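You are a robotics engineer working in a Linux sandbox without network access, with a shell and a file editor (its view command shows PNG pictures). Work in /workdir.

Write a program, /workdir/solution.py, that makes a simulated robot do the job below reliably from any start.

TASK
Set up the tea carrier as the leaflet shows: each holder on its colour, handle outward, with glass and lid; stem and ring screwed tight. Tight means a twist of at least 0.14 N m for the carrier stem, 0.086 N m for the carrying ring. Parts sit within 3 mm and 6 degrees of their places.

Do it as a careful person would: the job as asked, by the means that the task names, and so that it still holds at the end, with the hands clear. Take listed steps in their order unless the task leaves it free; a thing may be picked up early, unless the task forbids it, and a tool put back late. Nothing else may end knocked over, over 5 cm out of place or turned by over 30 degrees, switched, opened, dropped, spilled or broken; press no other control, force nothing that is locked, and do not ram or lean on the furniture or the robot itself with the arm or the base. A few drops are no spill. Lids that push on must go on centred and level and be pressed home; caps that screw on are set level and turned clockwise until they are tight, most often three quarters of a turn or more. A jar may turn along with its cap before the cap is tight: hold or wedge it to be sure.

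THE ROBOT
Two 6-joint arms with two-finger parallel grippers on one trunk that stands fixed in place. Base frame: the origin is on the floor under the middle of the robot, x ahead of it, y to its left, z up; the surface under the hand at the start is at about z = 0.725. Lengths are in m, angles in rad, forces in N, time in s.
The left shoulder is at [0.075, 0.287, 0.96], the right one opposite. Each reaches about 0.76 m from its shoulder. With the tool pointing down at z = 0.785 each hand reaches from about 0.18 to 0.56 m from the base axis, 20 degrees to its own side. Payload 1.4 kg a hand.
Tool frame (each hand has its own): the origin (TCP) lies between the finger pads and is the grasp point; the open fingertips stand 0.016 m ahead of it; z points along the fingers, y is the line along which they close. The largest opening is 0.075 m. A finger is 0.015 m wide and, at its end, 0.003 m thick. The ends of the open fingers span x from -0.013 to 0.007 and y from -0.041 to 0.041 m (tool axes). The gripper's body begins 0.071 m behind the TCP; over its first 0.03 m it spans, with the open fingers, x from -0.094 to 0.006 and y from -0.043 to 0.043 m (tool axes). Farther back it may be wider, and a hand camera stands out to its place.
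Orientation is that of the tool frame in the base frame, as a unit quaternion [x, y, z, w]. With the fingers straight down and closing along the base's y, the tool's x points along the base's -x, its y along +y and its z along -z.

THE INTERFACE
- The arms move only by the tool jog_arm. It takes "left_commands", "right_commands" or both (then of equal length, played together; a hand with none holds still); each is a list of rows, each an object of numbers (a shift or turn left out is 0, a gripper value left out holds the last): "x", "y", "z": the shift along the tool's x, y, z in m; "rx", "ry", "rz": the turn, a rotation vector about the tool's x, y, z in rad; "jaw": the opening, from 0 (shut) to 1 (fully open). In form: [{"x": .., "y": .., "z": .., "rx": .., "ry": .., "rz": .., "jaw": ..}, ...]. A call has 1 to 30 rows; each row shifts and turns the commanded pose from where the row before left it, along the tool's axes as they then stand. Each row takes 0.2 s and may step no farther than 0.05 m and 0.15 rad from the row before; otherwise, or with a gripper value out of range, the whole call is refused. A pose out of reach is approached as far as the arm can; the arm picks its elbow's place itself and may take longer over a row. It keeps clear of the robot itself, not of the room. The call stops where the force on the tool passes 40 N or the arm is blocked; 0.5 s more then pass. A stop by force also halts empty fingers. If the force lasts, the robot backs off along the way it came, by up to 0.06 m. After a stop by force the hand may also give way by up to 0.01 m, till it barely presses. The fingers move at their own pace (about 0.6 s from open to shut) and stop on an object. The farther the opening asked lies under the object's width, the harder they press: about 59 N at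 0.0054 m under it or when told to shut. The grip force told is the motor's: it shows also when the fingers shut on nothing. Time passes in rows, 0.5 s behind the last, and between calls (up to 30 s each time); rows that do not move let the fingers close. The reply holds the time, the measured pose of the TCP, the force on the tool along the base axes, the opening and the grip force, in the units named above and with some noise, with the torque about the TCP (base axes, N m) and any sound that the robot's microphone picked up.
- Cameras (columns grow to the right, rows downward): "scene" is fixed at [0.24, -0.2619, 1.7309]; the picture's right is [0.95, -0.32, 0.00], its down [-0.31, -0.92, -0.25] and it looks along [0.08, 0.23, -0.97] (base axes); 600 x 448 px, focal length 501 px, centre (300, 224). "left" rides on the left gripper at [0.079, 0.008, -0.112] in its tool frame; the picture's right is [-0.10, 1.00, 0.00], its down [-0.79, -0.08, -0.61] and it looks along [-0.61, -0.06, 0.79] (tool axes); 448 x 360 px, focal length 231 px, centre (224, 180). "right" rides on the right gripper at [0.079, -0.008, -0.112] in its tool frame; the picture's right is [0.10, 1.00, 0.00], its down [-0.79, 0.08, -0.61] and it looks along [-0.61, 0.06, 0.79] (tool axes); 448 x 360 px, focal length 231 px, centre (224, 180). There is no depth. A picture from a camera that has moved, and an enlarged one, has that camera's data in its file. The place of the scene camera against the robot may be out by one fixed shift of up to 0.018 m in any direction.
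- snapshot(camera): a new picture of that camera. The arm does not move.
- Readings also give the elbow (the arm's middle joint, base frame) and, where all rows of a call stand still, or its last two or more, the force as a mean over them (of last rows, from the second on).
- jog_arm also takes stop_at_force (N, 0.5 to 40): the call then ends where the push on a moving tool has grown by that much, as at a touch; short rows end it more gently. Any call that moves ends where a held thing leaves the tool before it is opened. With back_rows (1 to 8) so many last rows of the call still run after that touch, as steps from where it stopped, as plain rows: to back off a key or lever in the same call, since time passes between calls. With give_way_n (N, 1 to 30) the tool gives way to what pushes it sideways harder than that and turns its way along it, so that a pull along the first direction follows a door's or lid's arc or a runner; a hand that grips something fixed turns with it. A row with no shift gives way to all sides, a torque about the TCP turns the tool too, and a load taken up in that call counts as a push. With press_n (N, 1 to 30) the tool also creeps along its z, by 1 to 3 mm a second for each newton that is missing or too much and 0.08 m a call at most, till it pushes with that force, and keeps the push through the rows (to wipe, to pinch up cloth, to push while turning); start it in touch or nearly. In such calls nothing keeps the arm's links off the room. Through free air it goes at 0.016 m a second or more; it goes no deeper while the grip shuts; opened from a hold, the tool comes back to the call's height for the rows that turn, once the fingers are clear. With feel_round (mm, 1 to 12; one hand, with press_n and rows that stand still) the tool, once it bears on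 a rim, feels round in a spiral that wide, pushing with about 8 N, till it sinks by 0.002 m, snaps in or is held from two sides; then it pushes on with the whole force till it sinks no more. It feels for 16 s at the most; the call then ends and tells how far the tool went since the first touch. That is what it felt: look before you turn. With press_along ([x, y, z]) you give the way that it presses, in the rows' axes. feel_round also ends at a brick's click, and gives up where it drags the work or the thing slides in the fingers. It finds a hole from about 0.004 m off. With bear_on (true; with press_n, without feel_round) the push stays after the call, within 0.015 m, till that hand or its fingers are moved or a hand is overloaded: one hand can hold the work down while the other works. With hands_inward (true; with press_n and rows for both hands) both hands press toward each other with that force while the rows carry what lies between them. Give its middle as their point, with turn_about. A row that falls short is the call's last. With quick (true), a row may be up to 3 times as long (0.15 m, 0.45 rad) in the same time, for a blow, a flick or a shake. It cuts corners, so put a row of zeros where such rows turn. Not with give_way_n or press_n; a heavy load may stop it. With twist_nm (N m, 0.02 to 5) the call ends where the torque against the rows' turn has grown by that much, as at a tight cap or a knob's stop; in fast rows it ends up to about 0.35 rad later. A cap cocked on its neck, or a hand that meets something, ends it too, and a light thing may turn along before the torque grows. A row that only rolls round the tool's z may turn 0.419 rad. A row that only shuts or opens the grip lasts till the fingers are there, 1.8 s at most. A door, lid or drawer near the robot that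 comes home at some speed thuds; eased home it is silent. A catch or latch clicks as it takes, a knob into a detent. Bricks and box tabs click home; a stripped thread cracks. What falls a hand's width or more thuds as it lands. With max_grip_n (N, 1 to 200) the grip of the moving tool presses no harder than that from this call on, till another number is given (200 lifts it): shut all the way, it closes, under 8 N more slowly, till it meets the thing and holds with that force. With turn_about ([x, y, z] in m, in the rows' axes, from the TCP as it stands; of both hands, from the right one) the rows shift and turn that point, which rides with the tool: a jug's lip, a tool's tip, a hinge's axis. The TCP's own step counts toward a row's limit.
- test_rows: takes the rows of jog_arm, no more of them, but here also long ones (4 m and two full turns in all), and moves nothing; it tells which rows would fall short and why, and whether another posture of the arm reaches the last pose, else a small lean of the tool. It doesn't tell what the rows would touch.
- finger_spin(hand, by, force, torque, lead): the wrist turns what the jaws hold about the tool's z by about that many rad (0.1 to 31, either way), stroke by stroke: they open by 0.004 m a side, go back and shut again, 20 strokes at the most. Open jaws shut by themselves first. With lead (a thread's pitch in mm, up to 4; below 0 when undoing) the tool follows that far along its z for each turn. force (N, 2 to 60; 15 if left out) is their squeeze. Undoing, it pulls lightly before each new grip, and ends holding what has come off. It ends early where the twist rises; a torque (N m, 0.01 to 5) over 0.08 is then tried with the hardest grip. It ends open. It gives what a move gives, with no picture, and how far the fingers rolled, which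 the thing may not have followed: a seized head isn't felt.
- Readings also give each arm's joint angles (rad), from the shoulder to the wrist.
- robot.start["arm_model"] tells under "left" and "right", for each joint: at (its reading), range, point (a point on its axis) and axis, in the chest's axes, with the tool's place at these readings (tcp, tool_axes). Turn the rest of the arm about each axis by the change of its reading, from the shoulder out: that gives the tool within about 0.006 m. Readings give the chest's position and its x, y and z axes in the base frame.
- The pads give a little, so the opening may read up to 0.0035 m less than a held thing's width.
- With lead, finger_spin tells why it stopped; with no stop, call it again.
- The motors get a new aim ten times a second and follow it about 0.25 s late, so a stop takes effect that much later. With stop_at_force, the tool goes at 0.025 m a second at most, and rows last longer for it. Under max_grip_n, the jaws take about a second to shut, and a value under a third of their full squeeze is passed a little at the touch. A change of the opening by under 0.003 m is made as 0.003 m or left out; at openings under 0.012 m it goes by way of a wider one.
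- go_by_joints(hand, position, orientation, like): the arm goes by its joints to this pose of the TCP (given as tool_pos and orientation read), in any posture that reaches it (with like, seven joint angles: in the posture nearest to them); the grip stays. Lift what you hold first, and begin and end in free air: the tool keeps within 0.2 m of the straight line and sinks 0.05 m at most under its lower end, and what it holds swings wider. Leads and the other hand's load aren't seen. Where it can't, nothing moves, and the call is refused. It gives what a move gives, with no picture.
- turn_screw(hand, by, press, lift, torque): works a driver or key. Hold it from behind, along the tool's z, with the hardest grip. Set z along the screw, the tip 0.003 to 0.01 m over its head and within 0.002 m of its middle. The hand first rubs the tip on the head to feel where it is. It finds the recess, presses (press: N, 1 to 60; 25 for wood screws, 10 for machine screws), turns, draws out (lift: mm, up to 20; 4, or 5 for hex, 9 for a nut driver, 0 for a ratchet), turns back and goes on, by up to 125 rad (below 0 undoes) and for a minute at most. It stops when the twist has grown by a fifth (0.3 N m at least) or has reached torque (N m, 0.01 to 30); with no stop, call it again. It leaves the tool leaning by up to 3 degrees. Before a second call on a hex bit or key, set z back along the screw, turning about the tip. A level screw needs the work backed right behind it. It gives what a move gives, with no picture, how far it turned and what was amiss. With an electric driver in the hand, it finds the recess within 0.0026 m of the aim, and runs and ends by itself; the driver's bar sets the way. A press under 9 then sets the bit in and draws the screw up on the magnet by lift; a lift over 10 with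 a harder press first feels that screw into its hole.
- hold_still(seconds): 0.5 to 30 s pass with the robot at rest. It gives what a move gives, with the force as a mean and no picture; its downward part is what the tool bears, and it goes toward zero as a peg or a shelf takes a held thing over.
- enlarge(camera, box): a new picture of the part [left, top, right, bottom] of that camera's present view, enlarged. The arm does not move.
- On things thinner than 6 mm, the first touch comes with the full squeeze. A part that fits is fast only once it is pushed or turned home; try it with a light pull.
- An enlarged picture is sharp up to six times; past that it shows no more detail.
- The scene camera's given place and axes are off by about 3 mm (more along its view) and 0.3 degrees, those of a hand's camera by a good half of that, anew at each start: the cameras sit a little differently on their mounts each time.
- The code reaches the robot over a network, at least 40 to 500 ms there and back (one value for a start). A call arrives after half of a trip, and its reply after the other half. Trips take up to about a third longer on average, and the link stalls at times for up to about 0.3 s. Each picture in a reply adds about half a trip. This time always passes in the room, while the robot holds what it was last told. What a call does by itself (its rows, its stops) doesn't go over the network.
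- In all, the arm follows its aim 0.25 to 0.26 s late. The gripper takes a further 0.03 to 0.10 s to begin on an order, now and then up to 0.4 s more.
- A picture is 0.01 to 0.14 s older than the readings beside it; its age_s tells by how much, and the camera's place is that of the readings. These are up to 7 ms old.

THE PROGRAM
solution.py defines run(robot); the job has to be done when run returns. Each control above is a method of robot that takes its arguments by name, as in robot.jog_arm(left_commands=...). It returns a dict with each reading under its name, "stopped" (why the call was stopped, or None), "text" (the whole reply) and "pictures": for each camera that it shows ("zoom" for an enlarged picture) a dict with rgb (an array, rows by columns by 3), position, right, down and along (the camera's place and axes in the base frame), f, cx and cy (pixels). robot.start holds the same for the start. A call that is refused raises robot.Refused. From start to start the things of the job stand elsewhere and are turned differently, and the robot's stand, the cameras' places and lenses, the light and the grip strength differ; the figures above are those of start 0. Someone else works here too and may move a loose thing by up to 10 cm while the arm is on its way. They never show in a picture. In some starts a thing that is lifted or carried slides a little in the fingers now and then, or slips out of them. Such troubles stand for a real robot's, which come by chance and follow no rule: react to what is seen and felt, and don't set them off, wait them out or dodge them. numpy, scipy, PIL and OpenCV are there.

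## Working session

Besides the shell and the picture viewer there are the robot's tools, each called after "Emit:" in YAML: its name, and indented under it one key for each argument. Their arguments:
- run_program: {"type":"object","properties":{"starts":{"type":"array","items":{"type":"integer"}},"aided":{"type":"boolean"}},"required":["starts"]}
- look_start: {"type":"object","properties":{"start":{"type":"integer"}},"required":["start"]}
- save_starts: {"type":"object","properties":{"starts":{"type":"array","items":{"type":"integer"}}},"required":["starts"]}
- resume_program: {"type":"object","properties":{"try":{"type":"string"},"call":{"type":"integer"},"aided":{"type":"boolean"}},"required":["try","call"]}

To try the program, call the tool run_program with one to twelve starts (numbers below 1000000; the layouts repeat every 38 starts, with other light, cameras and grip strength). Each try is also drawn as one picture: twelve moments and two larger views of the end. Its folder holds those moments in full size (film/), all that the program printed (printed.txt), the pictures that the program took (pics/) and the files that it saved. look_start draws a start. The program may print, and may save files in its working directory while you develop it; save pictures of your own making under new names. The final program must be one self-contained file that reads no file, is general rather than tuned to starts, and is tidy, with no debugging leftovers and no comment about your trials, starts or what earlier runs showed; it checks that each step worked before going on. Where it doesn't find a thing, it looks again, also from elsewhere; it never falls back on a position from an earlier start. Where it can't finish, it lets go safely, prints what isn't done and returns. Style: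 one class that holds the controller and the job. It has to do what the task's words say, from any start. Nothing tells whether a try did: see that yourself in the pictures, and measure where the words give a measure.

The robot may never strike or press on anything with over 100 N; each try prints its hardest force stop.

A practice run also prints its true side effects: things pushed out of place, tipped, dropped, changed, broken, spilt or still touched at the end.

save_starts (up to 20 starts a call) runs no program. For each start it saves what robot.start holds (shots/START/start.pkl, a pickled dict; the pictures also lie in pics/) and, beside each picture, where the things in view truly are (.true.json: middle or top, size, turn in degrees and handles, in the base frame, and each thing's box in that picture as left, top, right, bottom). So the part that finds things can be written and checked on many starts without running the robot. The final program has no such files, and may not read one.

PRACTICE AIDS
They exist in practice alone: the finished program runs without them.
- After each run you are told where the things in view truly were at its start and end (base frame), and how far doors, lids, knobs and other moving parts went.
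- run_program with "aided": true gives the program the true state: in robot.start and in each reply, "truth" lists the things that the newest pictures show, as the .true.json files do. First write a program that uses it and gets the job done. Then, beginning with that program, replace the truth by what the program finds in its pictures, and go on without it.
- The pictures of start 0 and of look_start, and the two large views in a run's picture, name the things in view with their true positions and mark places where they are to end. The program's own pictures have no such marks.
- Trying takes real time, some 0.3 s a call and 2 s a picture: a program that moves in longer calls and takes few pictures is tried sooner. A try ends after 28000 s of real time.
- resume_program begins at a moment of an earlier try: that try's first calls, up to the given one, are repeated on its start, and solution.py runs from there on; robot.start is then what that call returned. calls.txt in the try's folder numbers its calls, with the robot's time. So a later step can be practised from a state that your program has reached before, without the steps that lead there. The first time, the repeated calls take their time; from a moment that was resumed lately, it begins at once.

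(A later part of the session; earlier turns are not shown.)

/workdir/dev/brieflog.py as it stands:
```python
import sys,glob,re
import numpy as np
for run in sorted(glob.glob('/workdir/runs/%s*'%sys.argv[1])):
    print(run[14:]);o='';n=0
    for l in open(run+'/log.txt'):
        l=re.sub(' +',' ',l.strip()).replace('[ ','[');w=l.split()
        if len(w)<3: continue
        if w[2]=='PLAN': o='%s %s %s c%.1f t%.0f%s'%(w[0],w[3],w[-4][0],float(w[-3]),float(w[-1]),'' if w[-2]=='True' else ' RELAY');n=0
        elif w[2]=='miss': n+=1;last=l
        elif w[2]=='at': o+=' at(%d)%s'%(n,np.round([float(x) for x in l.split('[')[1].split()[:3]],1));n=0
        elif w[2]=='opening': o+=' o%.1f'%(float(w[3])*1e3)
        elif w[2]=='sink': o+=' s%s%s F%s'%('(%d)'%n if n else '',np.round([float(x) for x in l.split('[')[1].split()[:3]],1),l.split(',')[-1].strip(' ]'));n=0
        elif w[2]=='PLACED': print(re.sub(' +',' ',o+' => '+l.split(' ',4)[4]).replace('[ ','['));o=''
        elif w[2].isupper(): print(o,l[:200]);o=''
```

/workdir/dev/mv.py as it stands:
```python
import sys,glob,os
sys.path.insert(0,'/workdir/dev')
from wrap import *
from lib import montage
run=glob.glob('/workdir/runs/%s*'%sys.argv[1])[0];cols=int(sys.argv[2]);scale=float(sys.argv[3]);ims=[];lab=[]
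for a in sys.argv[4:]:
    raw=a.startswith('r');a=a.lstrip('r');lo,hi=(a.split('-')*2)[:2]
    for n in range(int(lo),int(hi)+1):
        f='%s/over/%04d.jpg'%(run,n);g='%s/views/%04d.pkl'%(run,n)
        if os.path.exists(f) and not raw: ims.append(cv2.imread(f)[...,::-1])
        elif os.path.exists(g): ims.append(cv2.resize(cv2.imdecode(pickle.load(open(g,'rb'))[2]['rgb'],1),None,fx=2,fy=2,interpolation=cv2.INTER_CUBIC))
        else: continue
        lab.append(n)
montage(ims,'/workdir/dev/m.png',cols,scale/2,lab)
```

Emit:
run_program:
  starts: [1,2,3,4]

```text
start 1: the program ran to its end; ended at 1042 s after 566 calls; force stops 0; side effects: none; picture: runs/025_start1/film.png
truly, at the start (base frame, m): tea carrier middle [0.465, -0.007, 0.734], turned -89.0 degrees; red glass holder middle [0.457, 0.178, 0.743], turned 35.0 degrees; small tea glass middle [0.346, -0.164, 0.764], turned -55.0 degrees; tea lid middle [0.653, 0.181, 0.738], turned -84.0 degrees; yellow glass holder middle [0.358, 0.282, 0.743], turned 105.0 degrees; small tea glass middle [0.449, -0.185, 0.764], turned 80.0 degrees; tea lid middle [0.631, 0.082, 0.738], turned 19.0 degrees; green glass holder middle [0.356, 0.153, 0.743], turned 39.0 degrees; small tea glass middle [0.528, -0.163, 0.764], turned -104.0 degrees; tea lid middle [0.63, 0.005, 0.738], turned -90.0 degrees; blue glass holder middle [0.548, 0.177, 0.743], turned 56.0 degrees; small tea glass middle [0.342, -0.3, 0.764], turned 25.0 degrees; tea lid middle [0.656, -0.079, 0.738], turned 142.0 degrees; white glass holder middle [0.454, 0.27, 0.743], turned 59.0 degrees; small tea glass middle [0.46, -0.279, 0.764], turned -82.0 degrees; tea lid middle [0.679, -0.184, 0.738], turned -15.0 degrees
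truly, at the end (base frame, m): tea carrier middle [0.465, -0.007, 0.734], turned -89.0 degrees; red glass holder middle [0.39, -0.008, 0.747], turned -179.0 degrees; small tea glass middle [0.445, -0.071, 0.772], turned -81.0 degrees; tea lid middle [0.653, 0.181, 0.738], turned -84.0 degrees; yellow glass holder middle [0.443, -0.079, 0.747], turned -107.0 degrees; small tea glass middle [0.52, -0.044, 0.772], turned 85.0 degrees; tea lid middle [0.631, 0.082, 0.738], turned 19.0 degrees; green glass holder middle [0.527, -0.05, 0.747], turned -37.0 degrees; small tea glass middle [0.366, -0.188, 0.764], turned -55.0 degrees; tea lid middle [0.63, 0.005, 0.738], turned -90.0 degrees; blue glass holder middle [0.525, 0.038, 0.747], turned 36.0 degrees; small tea glass middle [0.399, -0.009, 0.772], turned 66.0 degrees; tea lid middle [0.656, -0.079, 0.738], turned 142.0 degrees; white glass holder middle [0.442, 0.064, 0.747], turned 111.0 degrees; small tea glass middle [0.445, 0.057, 0.772], turned -38.0 degrees; tea lid middle [0.679, -0.184, 0.738], turned -15.0 degrees
Mishap: the glass for the green place does not go into its place
Mishap: the glass for the green place is not where it was
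Mishap: the glass for the blue place does not go into its place
Stopped: the step with the glass could not be finished
Not done: glass for the blue place, lid for the red place, lid for the yellow place, lid for the green place, lid for the blue place, lid for the white place, stem, bowl, cover, ring
real 1084 cpu 83 calls 566

start 2: the program ran to its end; ended at 1809 s after 998 calls; force stops 0; side effects: none; picture: runs/025_start2/film.png
truly, at the start (base frame, m): tea carrier middle [0.4, -0.145, 0.734], turned -90.0 degrees; red glass holder middle [0.435, 0.021, 0.743], turned 39.0 degrees; small tea glass middle [0.318, -0.366, 0.764], turned -179.0 degrees; tea lid middle [0.616, 0.013, 0.738], turned -172.0 degrees; yellow glass holder middle [0.308, 0.125, 0.743], turned 167.0 degrees; small tea glass middle [0.39, -0.327, 0.764], turned -6.0 degrees; tea lid middle [0.562, -0.066, 0.738], turned -87.0 degrees; green glass holder middle [0.326, 0.02, 0.743], turned 46.0 degrees; small tea glass middle [0.543, -0.295, 0.764], turned -71.0 degrees; tea lid middle [0.588, -0.14, 0.738], turned -85.0 degrees; blue glass holder middle [0.538, 0.028, 0.743], turned 89.0 degrees; small tea glass middle [0.296, -0.436, 0.764], turned -85.0 degrees; tea lid middle [0.558, -0.215, 0.738], turned 91.0 degrees; white glass holder middle [0.466, 0.122, 0.743], turned 152.0 degrees; small tea glass middle [0.719, -0.413, 0.764], turned 11.0 degrees; tea lid middle [0.597, -0.376, 0.738], turned -90.0 degrees
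truly, at the end (base frame, m): tea carrier middle [0.4, -0.145, 0.734], turned -90.0 degrees; red glass holder middle [0.326, -0.144, 0.747], turned -180.0 degrees; tea lid middle [0.453, -0.105, 0.819], turned 176.0 degrees; yellow glass holder middle [0.376, -0.215, 0.747], turned -108.0 degrees; tea lid middle [0.381, -0.207, 0.819], turned -115.0 degrees; green glass holder middle [0.46, -0.189, 0.747], turned -36.0 degrees; tea lid middle [0.336, -0.144, 0.819], turned -68.0 degrees; blue glass holder middle [0.46, -0.101, 0.747], turned 31.0 degrees; tea lid middle [0.454, -0.183, 0.819], turned 114.0 degrees; white glass holder middle [0.377, -0.073, 0.747], turned 108.0 degrees; tea lid middle [0.38, -0.082, 0.819], turned -33.0 degrees; carrier sugar bowl middle [0.4, -0.145, 0.873], turned -119.0 degrees; copper bowl cover middle [0.4, -0.145, 0.893], turned 166.0 degrees; carrier stem middle [0.4, -0.145, 0.823], turned -9.0 degrees; carrying ring middle [0.314, -0.08, 0.74], turned 104.0 degrees; stem block middle [0.496, -0.376, 0.745], turned -89.0 degrees
Mishap: the tray is not where it was
Stopped: the tray was not found
Not done: ring
real 2028 cpu 145 calls 998

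start 3: the program ran to its end; ended at 1301 s after 713 calls; force stops 0; side effects: none; picture: runs/025_start3/film.png
truly, at the start (base frame, m): tea carrier middle [0.434, -0.037, 0.734], turned -92.0 degrees; red glass holder middle [0.439, 0.125, 0.743], turned 25.0 degrees; small tea glass middle [0.336, -0.187, 0.764], turned -90.0 degrees; tea lid middle [0.653, 0.114, 0.738], turned 75.0 degrees; yellow glass holder middle [0.331, 0.224, 0.743], turned 146.0 degrees; small tea glass middle [0.434, -0.244, 0.764], turned -101.0 degrees; tea lid middle [0.63, 0.04, 0.738], turned -90.0 degrees; green glass holder middle [0.313, 0.126, 0.743], turned -83.0 degrees; small tea glass middle [0.57, -0.232, 0.764], turned 39.0 degrees; tea lid middle [0.613, -0.044, 0.738], turned -4.0 degrees; blue glass holder middle [0.55, 0.133, 0.743], turned 55.0 degrees; small tea glass middle [0.335, -0.353, 0.764], turned -46.0 degrees; tea lid middle [0.617, -0.145, 0.738], turned -98.0 degrees; white glass holder middle [0.454, 0.22, 0.743], turned 59.0 degrees; small tea glass middle [0.458, -0.352, 0.764], turned 101.0 degrees; tea lid middle [0.639, -0.336, 0.738], turned 56.0 degrees
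truly, at the end (base frame, m): tea carrier middle [0.434, -0.037, 0.734], turned -92.0 degrees; red glass holder middle [0.36, -0.035, 0.747], turned 178.0 degrees; small tea glass middle [0.489, 0.001, 0.772], turned -75.0 degrees; tea lid middle [0.653, 0.114, 0.738], turned 75.0 degrees; yellow glass holder middle [0.409, -0.107, 0.747], turned -106.0 degrees; small tea glass middle [0.487, -0.077, 0.772], turned -86.0 degrees; tea lid middle [0.63, 0.04, 0.738], turned -90.0 degrees; green glass holder middle [0.493, -0.083, 0.747], turned -39.0 degrees; small tea glass middle [0.416, 0.027, 0.772], turned 75.0 degrees; tea lid middle [0.613, -0.044, 0.738], turned -4.0 degrees; blue glass holder middle [0.496, 0.006, 0.747], turned 35.0 degrees; small tea glass middle [0.412, -0.099, 0.772], turned -5.0 degrees; tea lid middle [0.368, -0.034, 0.819], turned -68.0 degrees; white glass holder middle [0.413, 0.035, 0.747], turned 106.0 degrees; small tea glass middle [0.368, -0.036, 0.772], turned -161.0 degrees; tea lid middle [0.529, -0.225, 0.739], turned 46.0 degrees
Mishap: the glass for the blue place does not go into its place
Mishap: the glass for the blue place does not go into its place
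Mishap: the lid for the red place is not where it was
Mishap: no free way for the right arm
Stopped: no free way for the right arm
Not done: lid for the yellow place, lid for the green place, lid for the blue place, lid for the white place, stem, bowl, cover, ring
real 1366 cpu 108 calls 713

start 4: the program ran to its end; ended at 584 s after 310 calls; force stops 0; side effects: none; picture: runs/025_start4/film.png
truly, at the start (base frame, m): tea carrier middle [0.401, -0.102, 0.734], turned -93.0 degrees; red glass holder middle [0.392, 0.062, 0.743], turned 35.0 degrees; small tea glass middle [0.334, -0.28, 0.764], turned -90.0 degrees; tea lid middle [0.589, 0.074, 0.738], turned -93.0 degrees; yellow glass holder middle [0.309, 0.151, 0.743], turned -15.0 degrees; small tea glass middle [0.414, -0.272, 0.764], turned -74.0 degrees; tea lid middle [0.596, -0.008, 0.738], turned 140.0 degrees; green glass holder middle [0.287, 0.061, 0.743], turned 108.0 degrees; small tea glass middle [0.507, -0.299, 0.764], turned -84.0 degrees; tea lid middle [0.563, -0.099, 0.738], turned 85.0 degrees; blue glass holder middle [0.495, 0.08, 0.743], turned 53.0 degrees; small tea glass middle [0.297, -0.394, 0.764], turned -19.0 degrees; tea lid middle [0.599, -0.187, 0.738], turned -123.0 degrees; white glass holder middle [0.404, 0.17, 0.743], turned 59.0 degrees; small tea glass middle [0.396, -0.373, 0.764], turned -108.0 degrees; tea lid middle [0.608, -0.296, 0.738], turned -5.0 degrees
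truly, at the end (base frame, m): tea carrier middle [0.401, -0.102, 0.734], turned -93.0 degrees; red glass holder middle [0.326, -0.099, 0.747], turned -178.0 degrees; small tea glass middle [0.334, -0.28, 0.764], turned -90.0 degrees; tea lid middle [0.589, 0.074, 0.738], turned -93.0 degrees; yellow glass holder middle [0.374, -0.172, 0.747], turned -112.0 degrees; small tea glass middle [0.414, -0.272, 0.764], turned -74.0 degrees; tea lid middle [0.596, -0.008, 0.738], turned 140.0 degrees; green glass holder middle [0.458, -0.15, 0.747], turned -43.0 degrees; small tea glass middle [0.507, -0.299, 0.764], turned -84.0 degrees; tea lid middle [0.563, -0.099, 0.738], turned 85.0 degrees; blue glass holder middle [0.464, -0.061, 0.747], turned 32.0 degrees; small tea glass middle [0.297, -0.394, 0.764], turned -19.0 degrees; tea lid middle [0.599, -0.187, 0.738], turned -123.0 degrees; white glass holder middle [0.408, -0.002, 0.755], turned 96.0 degrees; small tea glass middle [0.396, -0.373, 0.764], turned -108.0 degrees; tea lid middle [0.608, -0.296, 0.738], turned -5.0 degrees
Mishap: the left arm was stopped: stopped in row 14 (left hand): the held thing left the tool; the commanded pose is now the measured one
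Mishap: the holder for the white place is not where it was
Mishap: the holder for the white place is not where it was
Stopped: the step with the holder could not be finished
Not done: holder for the white place, glass for the red place, glass for the yellow place, glass for the green place, glass for the blue place, glass for the white place, lid for the red place, lid for the yellow place, lid for the green place, lid for the blue place, lid for the white place, stem, bowl, cover, ring
real 548 cpu 72 calls 310
```

```bash
cd /workdir && tail -40 /tmp/mon.txt | awk 'NR%4==0' && python dev/brieflog.py 025 | cut -c1-230
```

```text
02:09:58 1096 9 2.70
02:13:58 873 9 0.40
02:17:58 725 7 0.14
02:21:58 729 7 0.11
02:25:58 748 7 0.33
02:29:58 617 5 0.23
02:33:58 468 3 0.16
02:37:58 476 3 0.05
02:41:58 331 2 0.00
025_start1
 86 t130 CHECKPOINT holder
86 holder l c2.6 t0 at(2)[-0.5 -1.4 0.2] o47.3 s(7)[-0.9 0.3 -0.5] F1.2 => for the white place 0.58 [0.6 0.4 -0.1] [-0. 0.3 0.1]
112 holder l c2.6 t10 at(3)[0.7 -0.1 1.1] o47.5 s(3)[-0. 0. -0.2] F2.1 => for the blue place 0.64 [-0. -0.5 0.1] [-0.2 -0.1 0.2]
134 holder r c2.6 t15 at(1)[1.2 -2.2 2.1] o47.3 s(6)[0.3 -0.5 -0.4] F2.7 => for the green place 0.58 [0.5 0.1 0.2] [-0.2 -0.2 -0.2]
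160 holder l c3.1 t5 at(4)[-1.3 -0.8 -0.3] o47.2 s(5)[-0.3 -0.1 -0.3] F3.1 => for the red place 0.58 [0.7 0.1 -0. ] [-0. -0.1 0.1]
187 holder l c3.2 t5 at(1)[-1.1 -0.3 -1.9] o47.2 s(9)[0.3 -0.8 -0.8] F1.5 => for the yellow place 0.6 [0.8 0.2 -0.2] [0.1 -0.1 0.4]
 214 t401 CHECKPOINT glass
214 glass r c0.0 t0 at(3)[-0.5 -0.3 -1.1] o48.4 s(4)[0.1 0.3 25.8] F-1.4 s[-0.4 0.2 -1.1] F2.5 => for the red place 0.34 [-0.4 0.5 -0.9] [0.5 -0.2 -0.1]
240 glass r c0.0 t0 at(2)[0.9 1. 1.4] o48.6 s(4)[1. 0.1 24.5] F-0.8 s[-0.2 0.4 -0.2] F2.5 => for the yellow place 0.41 [-0.2 -0.2 0.1] [0.4 -0.4 -0.1]
263 glass r c0.2 t15 at(2)[-0.5 -0.4 -0.7] o48.9 s(11)[ 0.1 -0.  27.3] F-1.4 s[0.2 0.2 2.7] F0.1 s(5)[-0.   0.2 27.2] F-0.3 s[0.7 0.1 2.8] F1.9 s(6)[ 0.6  1.1 29.3] F0.0 s(9)[-0.4 -0.6 27.3] F-0.8 s[ 0.5 -0.4  3.1] F0.5 327 t622 M
389 glass r c0.2 t15 at(2)[0.2 0.4 0.1] o48.2 s(4)[-1.6 0.1 23.3] F-1.2 s[0.2 0.5 2.3] F2.7 => for the white place 0.32 [0.4 0.5 1.9] [-0.1 -0.3 -0.1]
412 glass r c0.2 t15 415 t773 MISHAP the glass for the green place is not where it was
470 glass r c0.2 t15 at(1)[-1.5 -0.3 0.4] o49.3 s(4)[-0.9 -0.7 22. ] F-0.9 s[0.2 0.6 1.8] F2.2 => for the green place 0.36 [-0.3 0.2 1.6] [-0.2 0.4 0. ]
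492 glass r c0.9 t25 at(2)[ 0.9 -0.6  0. ] o48.2 s(11)[-0.9 -1.  21.1] F-1.5 s[0.5 0.1 3.5] F0.2 s(6)[ 1.   0.  25.9] F-0.8 s[0.1 0.7 5.7] F-1.3 s(5)[ 0.1 -0.1 25. ] F-1.0 s[0.4 0.3 2.6] F-0.2 s(10)[ 4.1  3.1 32.8] F1.2 557 t1022 
025_start2
 87 t149 CHECKPOINT holder
87 holder l c2.4 t5 at(1)[0.2 0.4 1.3] o47.2 s(6)[0.2 0.9 -0.8] F1.3 => for the white place 0.66 [0.4 -0.3 -0.3] [-0.1 -0.1 -0.2]
111 holder r c2.4 t0 at(1)[0.5 1.9 1.2] o48.0 s(4)[-0.4 -0.1 -1. ] F2.2 => for the green place 0.55 [-0.2 -0.5 -0.4] [-0.1 0. -0.2]
134 holder r c2.8 t0 at(2)[-0.6 -0.8 0.3] o47.2 s(4)[-0.2 -1.1 -0.8] F1.4 => for the yellow place 0.59 [0.3 -0.5 0. ] [-0.1 -0.4 -0.1]
156 holder r c3.0 t25 at(2)[0.2 0.6 1.4] o48.0 s(5)[0.2 -0.5 -0.7] F2.4 => for the blue place 0.64 [0. 0.5 -0.4] [0.1 -0. -1.4]
179 holder l c3.1 t0 at(2)[-2.2 0.8 -1.7] o48.0 s(5)[0.2 -0.4 -0.9] F1.0 => for the red place 0.62 [-0.5 -0.2 -0.4] [-0. -0.1 0.8]
 204 t399 CHECKPOINT glass
204 glass r c0.0 t0 at(1)[-0.1 1.6 -0.1] o48.8 s(5)[-0.8 -0.1 25.5] F0.1 s[0.4 0.2 -1.3] F3.9 => for the red place 0.34 [0.7 -0.2 -0.8] [0.2 -0.4 -0.3]
229 glass r c0.0 t5 at(2)[0.2 -0.3 -0.8] o48.0 s(4)[-0.1 -0.1 23.6] F-0.9 s[0.6 -1.2 0.7] F2.4 => for the green place 0.4 [0.2 0.1 0.9] [0.3 -0.3 -0.2]
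252 glass r c0.0 t0 at(2)[-0.1 1.7 -0.9] o48.6 s(5)[0.3 0.7 25.4] F-0.5 s[0.4 0.8 0.3] F3.3 => for the blue place 0.37 [0.7 -0.5 0.8] [-0. -0.3 -0.1]
276 glass r c0.0 t0 at(3)[1.2 0.6 -0.1] o47.8 s(4)[0.2 0.6 25.2] F-0.5 s[0.2 0.4 -1.3] F3.4 => for the yellow place 0.39 [0.1 0.9 -1.2] [0.4 -0.4 0.1]
300 glass r c1.7 t45 at(2)[0.3 0.7 -2.1] o49.0 s(2)[0.2 0. 24.2] F-0.3 s[1.9 1.7 0.1] F2.9 => for the white place 0.32 [1.3 0.1 -0.3] [-0.3 -0.7 -0.2]
 321 t621 CHECKPOINT lid
321 lid r c1.2 t20 at(2)[0.2 -0.8 2.5] o12.4 s(3)[1.1 0.9 0. ] F1.1 => for the yellow place 0.7 [0.7 1.3 0.1] [0. -0.1 -0. ]
342 lid r c1.3 t15 at(1)[-2.2 -0.8 -4. ] o12.4 s(3)[1.3 1.3 0.2] F5.1 => for the red place 0.68 [1.4 0.3 0.1] [-0.1 0. -0.1]
362 lid r c1.4 t15 at(3)[0.9 -0.4 1.4] o12.6 s(3)[0. 0.2 -0.4] F3.8 => for the white place 0.69 [0.1 -0.3 -0. ] [0. 0.2 0.1]
384 lid r c1.7 t5 at(2)[0.9 0.1 -1. ] o12.6 s(6)[0.6 0.6 -0.3] F2.2 => for the green place 0.7 [1. 0.6 0.1] [-0.1 0.1 -0.1]
408 lid l c2.7 t35 at(3)[-0.1 0.9 -0.6] o12.8 s(8)[1.3 -1.7 -0.1] F1.6 => for the blue place 0.67 [1.8 -1.1 0.1] [0.1 0. 0.1]
437 lid r c3.2 t5 at(3)[-1.4 -0.5 -2.6] o12.6 s(3)[-0. 0.7 -0.3] F3.2 => for the blue place 0.72 [-0.5 0.8 -0.1] [-0.2 0.1 0. ]
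 461 t890 CHECKPOINT stem
461 stem r c0.1 t5 at(2)[ 0.6 -1.3  0.1] o27.4 s(2)[ 0.3  1.4 -2.2] F2.0 488 t936 STROKE 0 stem 0.67 [0.1 0.1 10.6] [0.2 -0.6 -179.2] [390.3 -143.9 725. ] [-0.1 0.1 -180. ]
 502 t960 STROKE 1 stem 0.62 [0.1 0. 10.6] [0.2 -0.1 -179.7] [390.3 -143.9 725. ] [-0.1 0.1 -180. ]
 516 t984 STROKE 2 stem 0.65 [0.1 0. 10.2] [0.1 -0.1 -179.3] [390.3 -143.9 725. ] [0.1 -0.1 180. ]
 530 t1008 STROKE 3 stem 0.63 [0.1 0. 9.6] [0.1 -0.1 -178.8] [390.3 -143.8 725. ] [0.1 -0.1 180. ]
 544 t1031 STROKE 4 stem 0.58 [0. 0. 9.2] [-0.1 -0. 171.4] [390.3 -143.8 725. ] [0.1 -0.1 180. ]
 558 t1055 STROKE 5 stem 0.58 [0. 0. 8.8] [-0.1 -0.1 171.6] [390.3 -143.8 725. ] [0.1 -0.1 180. ]
 572 t1079 STROKE 6 stem 0.61 [0.1 0. 8.5] [-0.1 -0. 170.6] [390.3 -143.8 725. ] [0.1 -0.1 180. ]
 586 t1102 STROKE 7 stem 0.63 [0.2 0. 7.9] [0.2 0. -179.2] [390.3 -143.8 725. ] [0.1 -0.1 180. ]
 594 t1118 READINGS [0.23, 0.23, 0.15, 0.15]
 598 t1122 READINGS [0.43, 0.42, 0.39, 0.39]
 600 t1122 STROKE 8 stem 0.66 [-0. -0.1 7.3] [0.2 -0.1 -35.5] [390.3 -143.8 725. ] [0.1 -0.1 180. ]
 => 0.66 [0.1 -0. -1. ] [0.2 0.1 62.5]
 602 t1126 CHECKPOINT bowl
602 bowl l c0.8 t30 at(2)[0.7 0.2 -0.2] o54.4 s(4)[-1. -0.2 46.3] F0.3 s[-0.5 -1.2 3.2] F-0.5 s(5)[-0.2 -1.1 50.5] F-0.4 s[0.7 -0.1 -0.5] F0.1 => 0.69 [0.6 -0.3 -0.2] [-0.1 0. 0.2]
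 637 t1198 CHECKPOINT cover
637 cover l c4.5 t35 at(2)[1.2 -1. 0.2] o18.8 s(9)[0. -0.4 24.2] F-0.8 s[0.4 -0.7 1.6] F-0.3 => 0.61 [0.3 -0. 0.4] [0. 0. -0.]
 665 t1256 CHECKPOINT ring
684 ring l c0.9 t10 at(2)[-0.  -0.2 -0.3] o36.4 s(2)[-1.  -2.4 -0.3] F-0.2 711 t1377 STROKE 0 ring 0.0 [0. 0. 180.2] [0. -0. 161.6] [390.5 -143.7 725. ] [-0.1 0. -180. ]
 720 t1391 STROKE 1 ring 0.0 [0. -0. 180.2] [-0. 0. -98.] [390.5 -143.7 725. ] [-0.1 0. -180. ]
 730 t1407 STROKE 2 ring 0.23 [0.3 -0.1 180.4] [-0. 0.1 -110.9] [390.5 -143.7 725. ] [-0.1 0. -180. ]
 739 t1420 STROKE 3 ring 0.37 [0. -0. 179.7] [-0.2 -0.1 -106.4] [383.2 -142.8 725. ] [0.1 -0. 179.2]
 748 t1433 STROKE 4 ring 0.0 [-0. -0. 179.7] [0. -0. -96.3] [390.8 -143.3 725. ] [0.1 -0. 179.7]
 758 t1448 STROKE 5 ring 0.22 [0.6 -0.2 179.3] [-0.2 0.5 -109. ] [390.6 -143.3 725. ] [0.1 -0. 179.7]
 767 t1462 STROKE 6 ring 0.0 [0. 0. 179.3] [-0. 0. -98.8] [390.7 -143.1 725. ] [0.1 -0. 179.8]
 777 t1477 STROKE 7 ring 0.0 [-0. 0. 179.3] [0. 0. -109.1] [390.7 -143.2 725. ] [0.1 -0. 179.8]
 786 t1490 STROKE 8 ring 0.0 [0. 0. 179.3] [0. -0. -98.8] [390.7 -143.1 725. ] [0.1 -0. 179.8]
 796 t1505 STROKE 9 ring 0.0 [0. 0. 179.3] [0. -0. -109.2] [390.6 -143.3 725. ] [0.1 -0. 179.8]
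 805 t1519 STROKE 10 ring 0.0 [0. 0. 179.3] [-0. 0. -98.7] [390.7 -143.1 725. ] [0.1 -0. 179.8]
 815 t1534 STROKE 11 ring 0.43 [-0. 0. 179.2] [-0.1 -0.1 -108.1] [398.7 -152.4 725. ] [0.1 -0. 179.9]
 824 t1548 STROKE 12 ring 0.0 [-0. 0. 179.2] [-0. 0. -98.] [390.8 -143.9 725. ] [0.1 -0. 179.8]
 834 t1563 STROKE 13 ring 0.0 [-0. -0. 179.2] [-0. -0. -107.9] [390.9 -143.6 725. ] [-0.1 0. -180. ]
 843 t1576 STROKE 14 ring 0.0 [0. 0. 179.2] [-0. 0. -97.9] [390.7 -143.6 725. ] [0.1 -0. 180. ]
 853 t1592 STROKE 15 ring 0.25 [0.2 -0.1 179.4] [-0.1 0.1 -110.5] [390.7 -143.4 725. ] [0.1 -0. 179.6]
 862 t1605 STROKE 16 ring 0.0 [0. 0. 179.4] [-0. 0. -100.2] [390.6 -143.4 725. ] [0.1 -0. 179.6]
 872 t1620 STROKE 17 ring 0.0 [0. 0. 179.4] [-0. -0. -110.3] [390.7 -143.5 725. ] [0.1 -0. 179.5]
 881 t1634 STROKE 18 ring 0.0 [0. 0. 179.4] [0. 0. -99.9] [390.7 -143.4 725. ] [0.1 -0. 179.5]
 891 t1649 STROKE 19 ring 0.0 [0. 0. 179.4] [0. -0. -109.8] [390.7 -143.5 725. ] [0.1 -0. 179.5]
 900 t1662 STROKE 20 ring 0.0 [0. 0. 179.4] [-0. -0. -99.7] [390.7 -143.4 725. ] [0.1 -0. 179.5]
 910 t1677 STROKE 21 ring 0.0 [0. 0. 179.4] [0. -0. -109.6] [390.7 -143.5 725. ] [0.1 -0. 179.5]
 919 t1691 STROKE 22 ring 0.0 [0. -0. 179.4] [0. -0. -99.4] [390.7 -143.4 725. ] [0.1 -0. 179.5]
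 929 t1706 STROKE 23 ring 0.0 [0. -0. 179.4] [-0. -0. -109.2] [390.7 -143.4 725. ] [0.1 -0. 179.6]
 938 t1719 STROKE 24 ring 0.38 [0. -0. 178.9] [-0.3 0. -105.3] [380.8 -141.6 725. ] [0.1 -0. 177.2]
 947 t1732 STROKE 25 ring 0.26 [0.1 0. 179.8] [-0.2 -0.1 -96.9] [365.4 -152.2 725. ] [0.1 -0. 176.5]
 957 t1747 STROKE 26 ring 0.0 [-0. 0. 179.8] [0. -0. -107.1] [358.2 -152.5 725. ] [0.1 -0. 176.3]
 967 t1762 STROKE 27 ring 0.31 [0. 0. 180.7] [-0. -0.1 -118.6] [351.2 -164.8 725. ] [0.1 -0. 175.7]
 976 t1775 MISHAP the tray is not where it was
025_start3
 86 t138 CHECKPOINT holder
86 holder l c2.6 t0 at(3)[0.3 -0.8 0.5] o46.9 s(4)[-0.9 0.4 1.4] F3.3 => for the white place 0.59 [1.1 0.3 1.5] [-1.7 -0.3 -0.1]
110 holder l c2.6 t10 at(3)[1. 0.5 0.2] o47.5 s(5)[0.6 0.4 1.1] F2.4 => for the blue place 0.61 [0.2 -0.3 1.1] [-0.1 -1.3 0.5]
134 holder r c2.7 t10 at(2)[-0.9 0.3 -0.5] o47.2 s(2)[0.2 1.6 5.7] F1.9 s(5)[-0.2 -0.4 -0.7] F2.5 => for the green place 0.65 [0.4 -0.2 -0.6] [0.1 0.3 -0.6]
167 holder l c3.1 t5 at(3)[1.2 -1.3 0. ] o46.9 s(4)[0.6 -1.1 -0.1] F1.8 => for the yellow place 0.58 [0.9 0.1 -0.1] [0.2 1. 0.6]
191 holder l c3.2 t5 at(2)[-1.4 0.8 -0.9] o46.9 s(4)[0.4 -0.4 -0.6] F1.9 => for the red place 0.57 [-0.2 0.4 -0.4] [-0.7 0.3 -0.1]
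 215 t405 CHECKPOINT glass
215 glass r c0.0 t0 at(1)[-0.4 0.4 -0.3] o48.5 s(5)[0.1 1.1 24.2] F-0.7 s[-1.1 0.7 -1.1] F1.8 => for the yellow place 0.41 [0.5 -0.2 -0. ] [-0.1 -0.5 -0.1]
239 glass r c0.1 t5 at(2)[-2.2 -0.4 -0.5] o48.2 s(7)[0.1 -0. 26.8] F0.0 s[-0.1 0.2 0.3] F0.8 => for the green place 0.41 [0.1 -0.2 0.7] [-0. 0.6 -0.1]
265 glass r c0.1 t5 at(3)[-0.5 0.8 -0.2] o48.2 s(3)[0.2 0.7 24.8] F-0.2 s[-1. 0.3 -0.1] F1.8 => for the red place 0.42 [-1.2 -0.9 -0.3] [-0.4 -0. -0.2]
288 glass r c0.2 t15 at(2)[ 1.1 -0.3 -0.8] o48.5 s(3)[-0.3  0.3 27.6] F-1.5 s[0.1 0.  2.7] F3.3 s(4)[ 0.  -0.2 26.9] F-0.7 s[ 0.1 -0.   2.6] F1.2 s(10)[ 0.4  0.1 26.7] F0.1 s[ 0.2 -0.1  2.8] F3.3 s(7)[ 0.3  0.5 30.2] F-1.0 345 t65
407 glass r c0.2 t15 at(4)[0.9 0.4 0.1] o49.2 s(4)[0.7 -0.2 25.5] F-1.2 s[0.1 1. 0.2] F3.3 => for the white place 0.38 [0.9 -0.2 0.4] [0. -0.1 -0.2]
432 glass r c0.2 t15 at(2)[0.7 0.6 0.5] o48.5 s(4)[ 0.4 -0.1 26.9] F0.1 s[0.4 0.  2.8] F1.3 s(10)[-0.  -0.4 27. ] F-0.5 s[0.1 0.1 3.1] F1.5 s(5)[ 0.4  0.2 27.5] F-0.8 s[-0.3  0.6  2.7] F2.8 s(3)[-1.7 -0.7 22.8] F-0.1 s[ 0.1 -0.   
549 glass r c0.2 t15 at(1)[-0.7 0.6 -0.6] o48.5 s(7)[0.2 0.1 25. ] F-0.4 s[1. 1.1 3. ] F-0.6 s(5)[-0.6 0. 24.5] F-1.5 s[-0.1 -0. 2.6] F0.6 s(5)[0.3 -0.3 26.4] F-0.9 s[0.3 0.4 2.9] F2.2 s(4)[-0. -0. 26.5] F-0.1 s[0.3 -0.5 2.4] F3.3
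 606 t1111 CHECKPOINT lid
606 lid r c1.7 t25 612 t1124 MISHAP the lid for the red place is not where it was
667 lid r c1.3 t15 at(4)[1.5 -0.1 1.9] o12.5 s(5)[0.3 0.7 -0.1] F3.9 => for the red place 0.7 [0.4 0.5 0.1] [-0. 0.2 -0.3]
692 lid r c2.4 t25 at(3)[-0.3 -0.7  1.1] o12.5 703 t1277 MISHAP no free way for the right arm
025_start4
 88 t154 CHECKPOINT holder
88 holder l c2.5 t0 at(1)[-0.8  1.6 -0.6] o47.2 99 t199 MISHAP the left arm was stopped: stopped in row 14 (left hand): the held thing left the tool; the commanded pose is now the measured one
150 holder r c2.5 t5 at(2)[-1.4 -1.3 -4. ] o47.3 s(6)[0.2 -0.4 -0.4] F2.3 => for the yellow place 0.64 [0.3 0.6 -0.1] [0.1 -0.1 -0.3]
175 holder r c2.7 t0 at(2)[-0.7 -2.4 -2.6] o47.2 s(6)[0.3 0.1 -0.8] F2.6 => for the green place 0.56 [0.6 0.2 -0.3] [-0. -0.2 -0.8]
200 holder r c2.7 t20 at(2)[1.2 -1.4 2.2] o47.4 s(5)[0.6 -0.3 -0.5] F3.7 => for the blue place 0.7 [0.5 0.3 -0.3] [-0. -0.1 0.1]
223 holder r c3.1 t5 at(2)[1.7 4.2 9. ] o46.7 s(4)[-0.2 -0.6 -0.2] F3.8 => for the red place 0.58 [-0.2 0.6 -0. ] [-0.1 0.2 -0.1]
245 holder r c3.1 t0 249 t483 MISHAP the holder for the white place is not where it was
304 holder r c3.6 t10 307 t576 MISHAP the holder for the white place is not where it was
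```

```bash
cd /workdir && sed -n '/CHECKPOINT ring/,/STROKE 1 /p' runs/025_start2/log.txt | cut -c1-210; python dev/mv.py 025_start2 5 .6 665-722
```

```text
665 t1256 CHECKPOINT ring
665 t1256 PLAN ring right 5.546923800211347 False 8.537736462515939e-07
670 t1298 follow 670 [118, 119] 0.0s ring:0.55 [ 0.4 -1.5  0.5]
671 t1300   miss [-0.05  0.15  0.29 -0.2  -0.1   0.36]
672 t1300 follow 672 [107, 113] 0.0s ring:0.50 [-0.2 -0.1 -0.2]
673 t1303   at [-1.13  0.56  0.05  0.03 -0.14  0.02]
674 t1304   opening 0.0368 25.0
676 t1306 follow 676 [94, 94] 0.0s ring:0.51 [ 0.9 -1.3  0.1]
679 t1318   sink 0.008 [ 0.75  1.12 14.56  0.13 -0.25  0.13] [-0.5, -1.1, 0.4]
680 t1320   sink -0.004 [ 0.66  1.4   0.67  0.57 -0.4   0.07] [-0.5, 0.1, 3.6]
684 t1324 follow 684 [102, 102] 0.0s ring:0.48 [ 0.7  0.4 -0. ]
684 t1324 PLAN ring left 0.9261458717539232 True 9.99999999999994
689 t1341 follow 689 [91, 92] 0.0s ring:0.33 [-0.9  1.2 -0. ]
690 t1343   miss [-0.89 -1.42 -1.4  -0.56  0.45  0.23]
691 t1346   miss [-0.23 -0.96  0.28  0.02 -0.23  0.25]
692 t1346 follow 692 [0, 93] 0.0s ring:0.33 [-1.6 -1.1  0. ]
693 t1348   at [-0.04 -0.23 -0.28  0.15  0.1   0.24]
694 t1350   opening 0.0364 24.8
696 t1352 follow 696 [78, 81] 0.0s ring:0.32 [ 0.3 -0.4  0. ]
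699 t1360 follow 699 [80, 84] 0.0s ring:0.33 [-0.  0.  0.]
699 t1360 follow 699 [64, 66] 0.1s stem:0.52 [-0.2 -1.5  0.1] cover:0.79 [-0.1 -1.4 -0.1]
700 t1363   miss [ 0.35  0.31 -0.64  0.58 -0.09 -0.21]
701 t1363 follow 701 [80, 82] 0.0s ring:0.33 [-0.1  0.  -0. ]
701 t1363 follow 701 [156, 170] 0.2s stem:0.51 [-0.4 -0.5  0. ] bowl:0.55 [-0.4 -0.3  0. ] cover:0.66 [-0.5 -0.2  0.1]
702 t1366   miss [-0.4  -0.12  0.29 -0.12 -0.17  0.11]
703 t1368   sink -0.004 [-1.01 -2.45 -0.26 -0.86 -0.42 -0.3 ] [-0.8, -1.2, -0.2]
704 t1369   twist [-0.02, -0.01, 0.04] [-0.3, -0.3, -1.1] 36.4 [ 11.15  -3.13 208.97]
705 t1370   twist [-0.02, 0.0, 0.03] [1.0, -0.7, -0.9] 36.4 [  9.3   -6.34 208.72]
706 t1372   twist [-0.03, -0.01, -0.01] [-0.4, 0.7, -0.6] 36.4 [  7.79 -11.24 208.55]
707 t1373   twist [0.02, -0.01, 0.02] [0.1, 0.0, 0.1] 36.4 [  3.47 -12.02 208.59]
708 t1375   twist [-0.05, -0.04, 0.01] [-1.3, 0.5, -0.2] 36.4 [ -0.51 -12.82 208.4 ]
711 t1377 follow 711 [80, 62] 0.3s bowl:0.48 [ 1.1 -0.1  0.7] cover:0.58 [ 1.  -0.1  0.7]
711 t1377 STROKE 0 ring 0.0 [  0.    0.  180.2] [  0.   -0.  161.6] [ 390.5 -143.7  725. ] [  -0.1    0.  -180. ]
712 t1382   back [-55.27  34.93] 40.000000000000014 [ 2.1   1.88  3.62 -0.16 -0.11 -0.01]
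715 t1385   twist [-0.03, 0.0, 0.04] [0.3, -0.5, 1.1] 0.0 [  1.99  -3.09 219.51]
716 t1387   twist [0.02, -0.02, 0.0] [-0.4, -0.5, -1.2] 0.0 [  1.74  -3.97 219.35]
717 t1388   twist [0.01, -0.02, -0.02] [-1.1, 2.0, -0.2] 0.0 [  0.51  -4.47 223.71]
718 t1390   twist [0.04, -0.01, 0.0] [1.0, -2.8, 0.9] 0.0 [ -1.93  -3.72 224.96]
720 t1391 follow 720 [70, 72] 0.2s cover:0.80 [ 0.9  0.2 -0.3]
720 t1391 STROKE 1 ring 0.0 [  0.   -0.  180.2] [ -0.   0. -98.] [ 390.5 -143.7  725. ] [  -0.1    0.  -180. ]
```

View /workdir/dev/m.png

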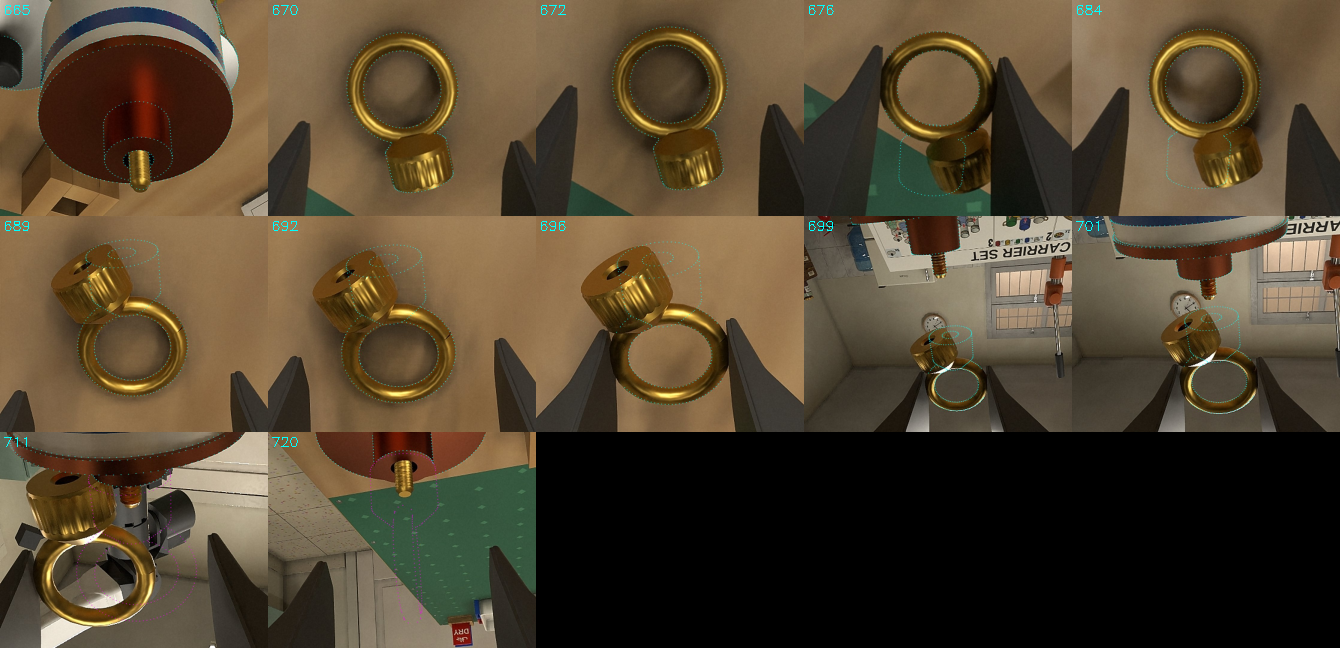

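```bash
cd /workdir && sed -n '/CHECKPOINT holder/,/^150 /p' runs/025_start4/log.txt | cut -c1-170 | grep -v "^1[0-9][0-9] t[0-9]* \(glass\|lid\|holder for the [rygb]\|bowl\|cover\|stem\|ring\)" | head -30; sed -n '/^245 /,/^250 /p' runs/025_start4/log.txt | cut -c1-200 | head; sed -n 95,104p runs/025_start4/calls.txt | cut -c1-200; python dev/mv.py 025_start4 5 .6 92-106 249 307
```

```text
88 t154 CHECKPOINT holder
88 t154 PLAN holder for the white place left 2.5061329623753235 True 0.0
92 t185 follow 92 [267, 283] 0.1s holder:0.59 [ 0.7  0.6 -0.3]
93 t187   miss [ 0.22 -1.15 -1.79 -0.33  0.23  0.52]
94 t187 follow 94 [196, 274] 0.1s holder:0.60 [-0.8 -1.7 -0.1]
95 t190   at [-0.75  1.57 -0.59 -0.16  0.24  0.66]
96 t192   opening 0.0472 23.4
98 t194 follow 98 [160, 160] 0.1s holder:0.53 [ 0.4  0.5 -0. ]
99 t199 MISHAP the left arm was stopped: stopped in row 14 (left hand): the held thing left the tool; the commanded pose is now the measured one
101 t201 match 101 tray:0.69 [-0.2  0.1 -0.2]
245 t472 follow 245 [498, 502] 0.1s tray:0.73 [-0.2  0.2  0. ] holder:0.58 [0.2 0.2 0.3]
245 t472 PLACED holder for the red place 0.58 [-0.2  0.6 -0. ] [-0.1  0.2 -0.1]
245 t472 PLAN holder for the white place right 3.1133483227412646 True 0.0
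249 t483 follow 249 [0, 0] 0.0s holder:0.00 [0. 0. 0.]
249 t483 MISHAP the holder for the white place is not where it was
254 t497 match 254 tray:0.65 [-0.4  0.4 -0.6]
304 t560 bowl (401, 775) 0.9323349 0.8900302825487701
304 t560 holder for the white place (477, 290) 0.6614199 0.4855589023951827
304 t560 cover (586, 689) 0.6981371 0.7807719123072742
304 t560 lid for the red place (458, 489) 0.82415754 0.8726503971661107
95 190.0 s jog_arm
96 191.8 s jog_arm
97 193.9 s jog_arm
98 194.0 s enlarge
99 198.8 s jog_arm
100 201.1 s jog_arm
101 201.2 s enlarge
102 203.7 s jog_arm
103 203.8 s enlarge
104 206.2 s jog_arm
```

View /workdir/dev/m.png

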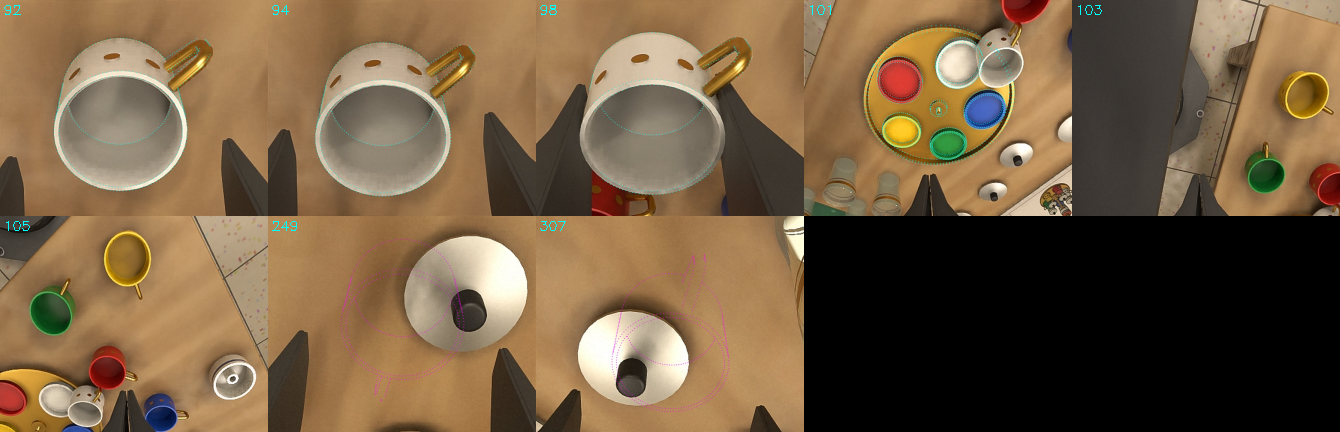

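View /workdir/runs/025_start4/film.png

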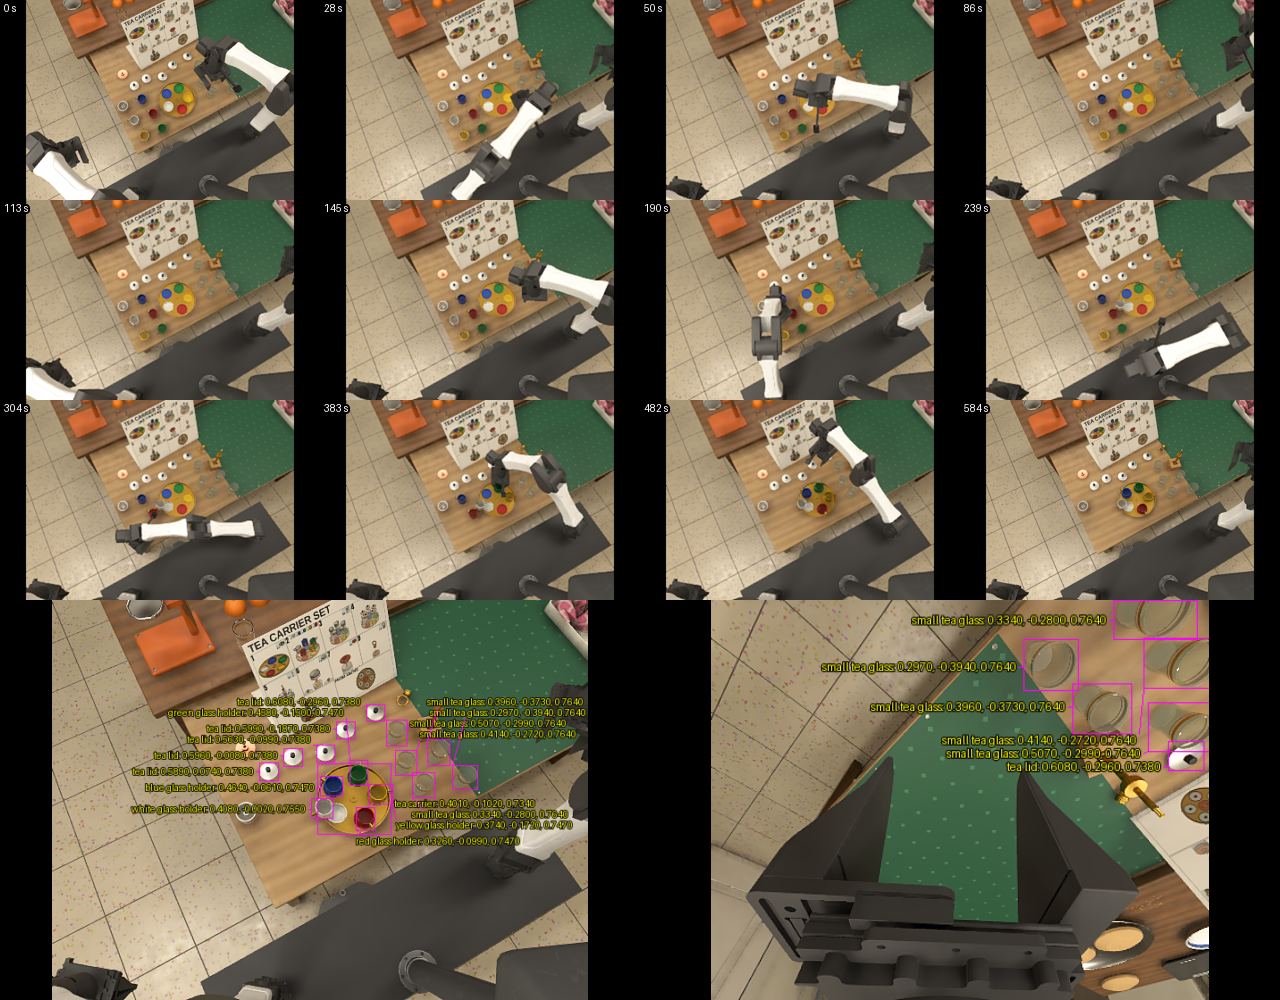

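```bash
cd /workdir && sed -n '/^606 /,/^613 /p' runs/025_start3/log.txt | cut -c1-170 | head -6;  sed -n '/^692 /,$p' runs/025_start3/log.txt | cut -c1-170 | head -20; grep -n "lid for" runs/025_start3/log.txt | cut -c1-100 | grep -v PLA | awk '$NF>0.6' | awk '{print $1,$(NF-3),$(NF-2),$NF}' | sort -u -k2,3 | tr '\n' ';';  echo; sed -n '/^327 /,/^340 /p' runs/025_start1/log.txt | cut -c1-170 | head -8; sed -n '/^412 /,/^416 /p' runs/025_start1/log.txt | cut -c1-170 | tail -3; python dev/mv.py 025_start3 5 .6 288-345 612 700-703; cp dev/m.png dev/m2.png;  python dev/mv.py 025_start1 5 .6 327-336 415 474-478
```

```text
606 t1111 follow 606 [770, 739] 0.4s tray:0.57 [ 0.1 -0.1 -0.1] holder:0.47 [ 0.1 -0.1 -0.1] holder:0.53 [ 0.1 -0.1 -0.1] holder:0.20 [ 0.1 -0.1 -0.1] glass:0.36 [ 0.1 -0
606 t1111 PLACED glass for the blue place 0.42 [-1.4 -0.5  1.5] [-0.1  0.4 -0.2]
606 t1111 CHECKPOINT lid
606 t1111 PLAN lid for the red place right 1.6773882771931743 True 25.000000000000004
609 t1120 follow 609 [126, 124] 0.0s lid:0.55 [-1.4  0.9 -0.6]
610 t1122   miss [ 1.21  2.21  0.71 -0.02 -0.46  0.14]
692 t1253 follow 692 [782, 789] 0.3s tray:0.74 [ 0.2 -0.2  0.1] holder:0.48 [ 0.2 -0.2  0.1] holder:0.65 [ 0.3 -0.2  0.1] holder:0.57 [ 0.3 -0.2  0.1] glass:0.41 [ 0.2 -0
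692 t1253 PLACED lid for the red place 0.7 [0.4 0.5 0.1] [-0.   0.2 -0.3]
692 t1253 PLAN lid for the green place right 2.3949260218583666 True 25.000000000000004
695 t1263 follow 695 [133, 131] 0.0s lid:0.58 [-1.  -0.9 -0.6]
696 t1265   miss [ 0.41 -1.32 -0.58 -0.3   0.23 -0.25]
697 t1268   miss [-1.45  0.03 -1.    0.21  0.38  0.15]
698 t1270   miss [ 1.35  0.1   1.81 -0.23 -0.13 -0.24]
699 t1270 follow 699 [136, 151] 0.0s lid:0.64 [0.6 0.8 0.4]
700 t1272   at [-0.33 -0.66  1.1  -0.12  0.51 -0.3 ]
701 t1275   opening 0.0125 26.0
703 t1277 follow 703 [114, 119] 0.0s lid:0.72 [-1.2 -0.3 -0.4]
703 t1277 MISHAP no free way for the right arm
707 t1290   sink 0.008 [ 0.37  1.1   8.63 -0.05 -0.45  0.2 ] [0.7, -0.7, -0.4]
708 t1291   sink -0.004 [ 0.13 -0.09 -0.85 -0.12 -0.09 -0.16] [-0.2, 0.1, 0.2]
712 t1295 follow 712 [141, 142] 0.0s lid:0.62 [ 0.  -0.5 -0.3]
489:667 (473, 395) 0.845017587097562;490:667 (515, 555) 0.6523182674675252;403:549 (519, 453) 0.6689868662189102;26:86 (519, 455) 0.725681145095383;296:407 (540, 264) 0.6046195936220057;484:612 not where was;
327 t622 MISHAP the glass for the green place does not go into its place
330 t632   sink 0.008 [ 0.88  1.81  6.58  0.23 -0.16 -0.05] [0.3, 0.3, 0.0]
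331 t633   sink -0.004 [ 0.15  0.49  3.17  0.23 -0.04 -0.09] [-1.7, -0.7, 6.4]
335 t637 follow 335 [191, 192] 0.1s glass:0.27 [1.4 1.  0.3]
339 t651 match 339 tray:0.74 [-0.3 -0.1  0.1]
389 t717 bowl (444, 869) 0.96464294 0.8833385717263548
389 t717 cover (561, 880) 0.83669597 0.8243701803911611
389 t717 lid for the red place (572, 416) 0.7616601 0.8437791974227457
560 t1032   sink 0.008 [ 0.77  0.99  7.45  0.22 -0.21 -0.08] [0.0, 0.4, -0.7]
561 t1033   sink -0.004 [ 0.46  0.31 -1.64  0.21 -0.09 -0.07] [-1.3, 0.0, 1.9]
565 t1037 follow 565 [206, 193] 0.1s glass:0.29 [5.  0.6 0.8]
```

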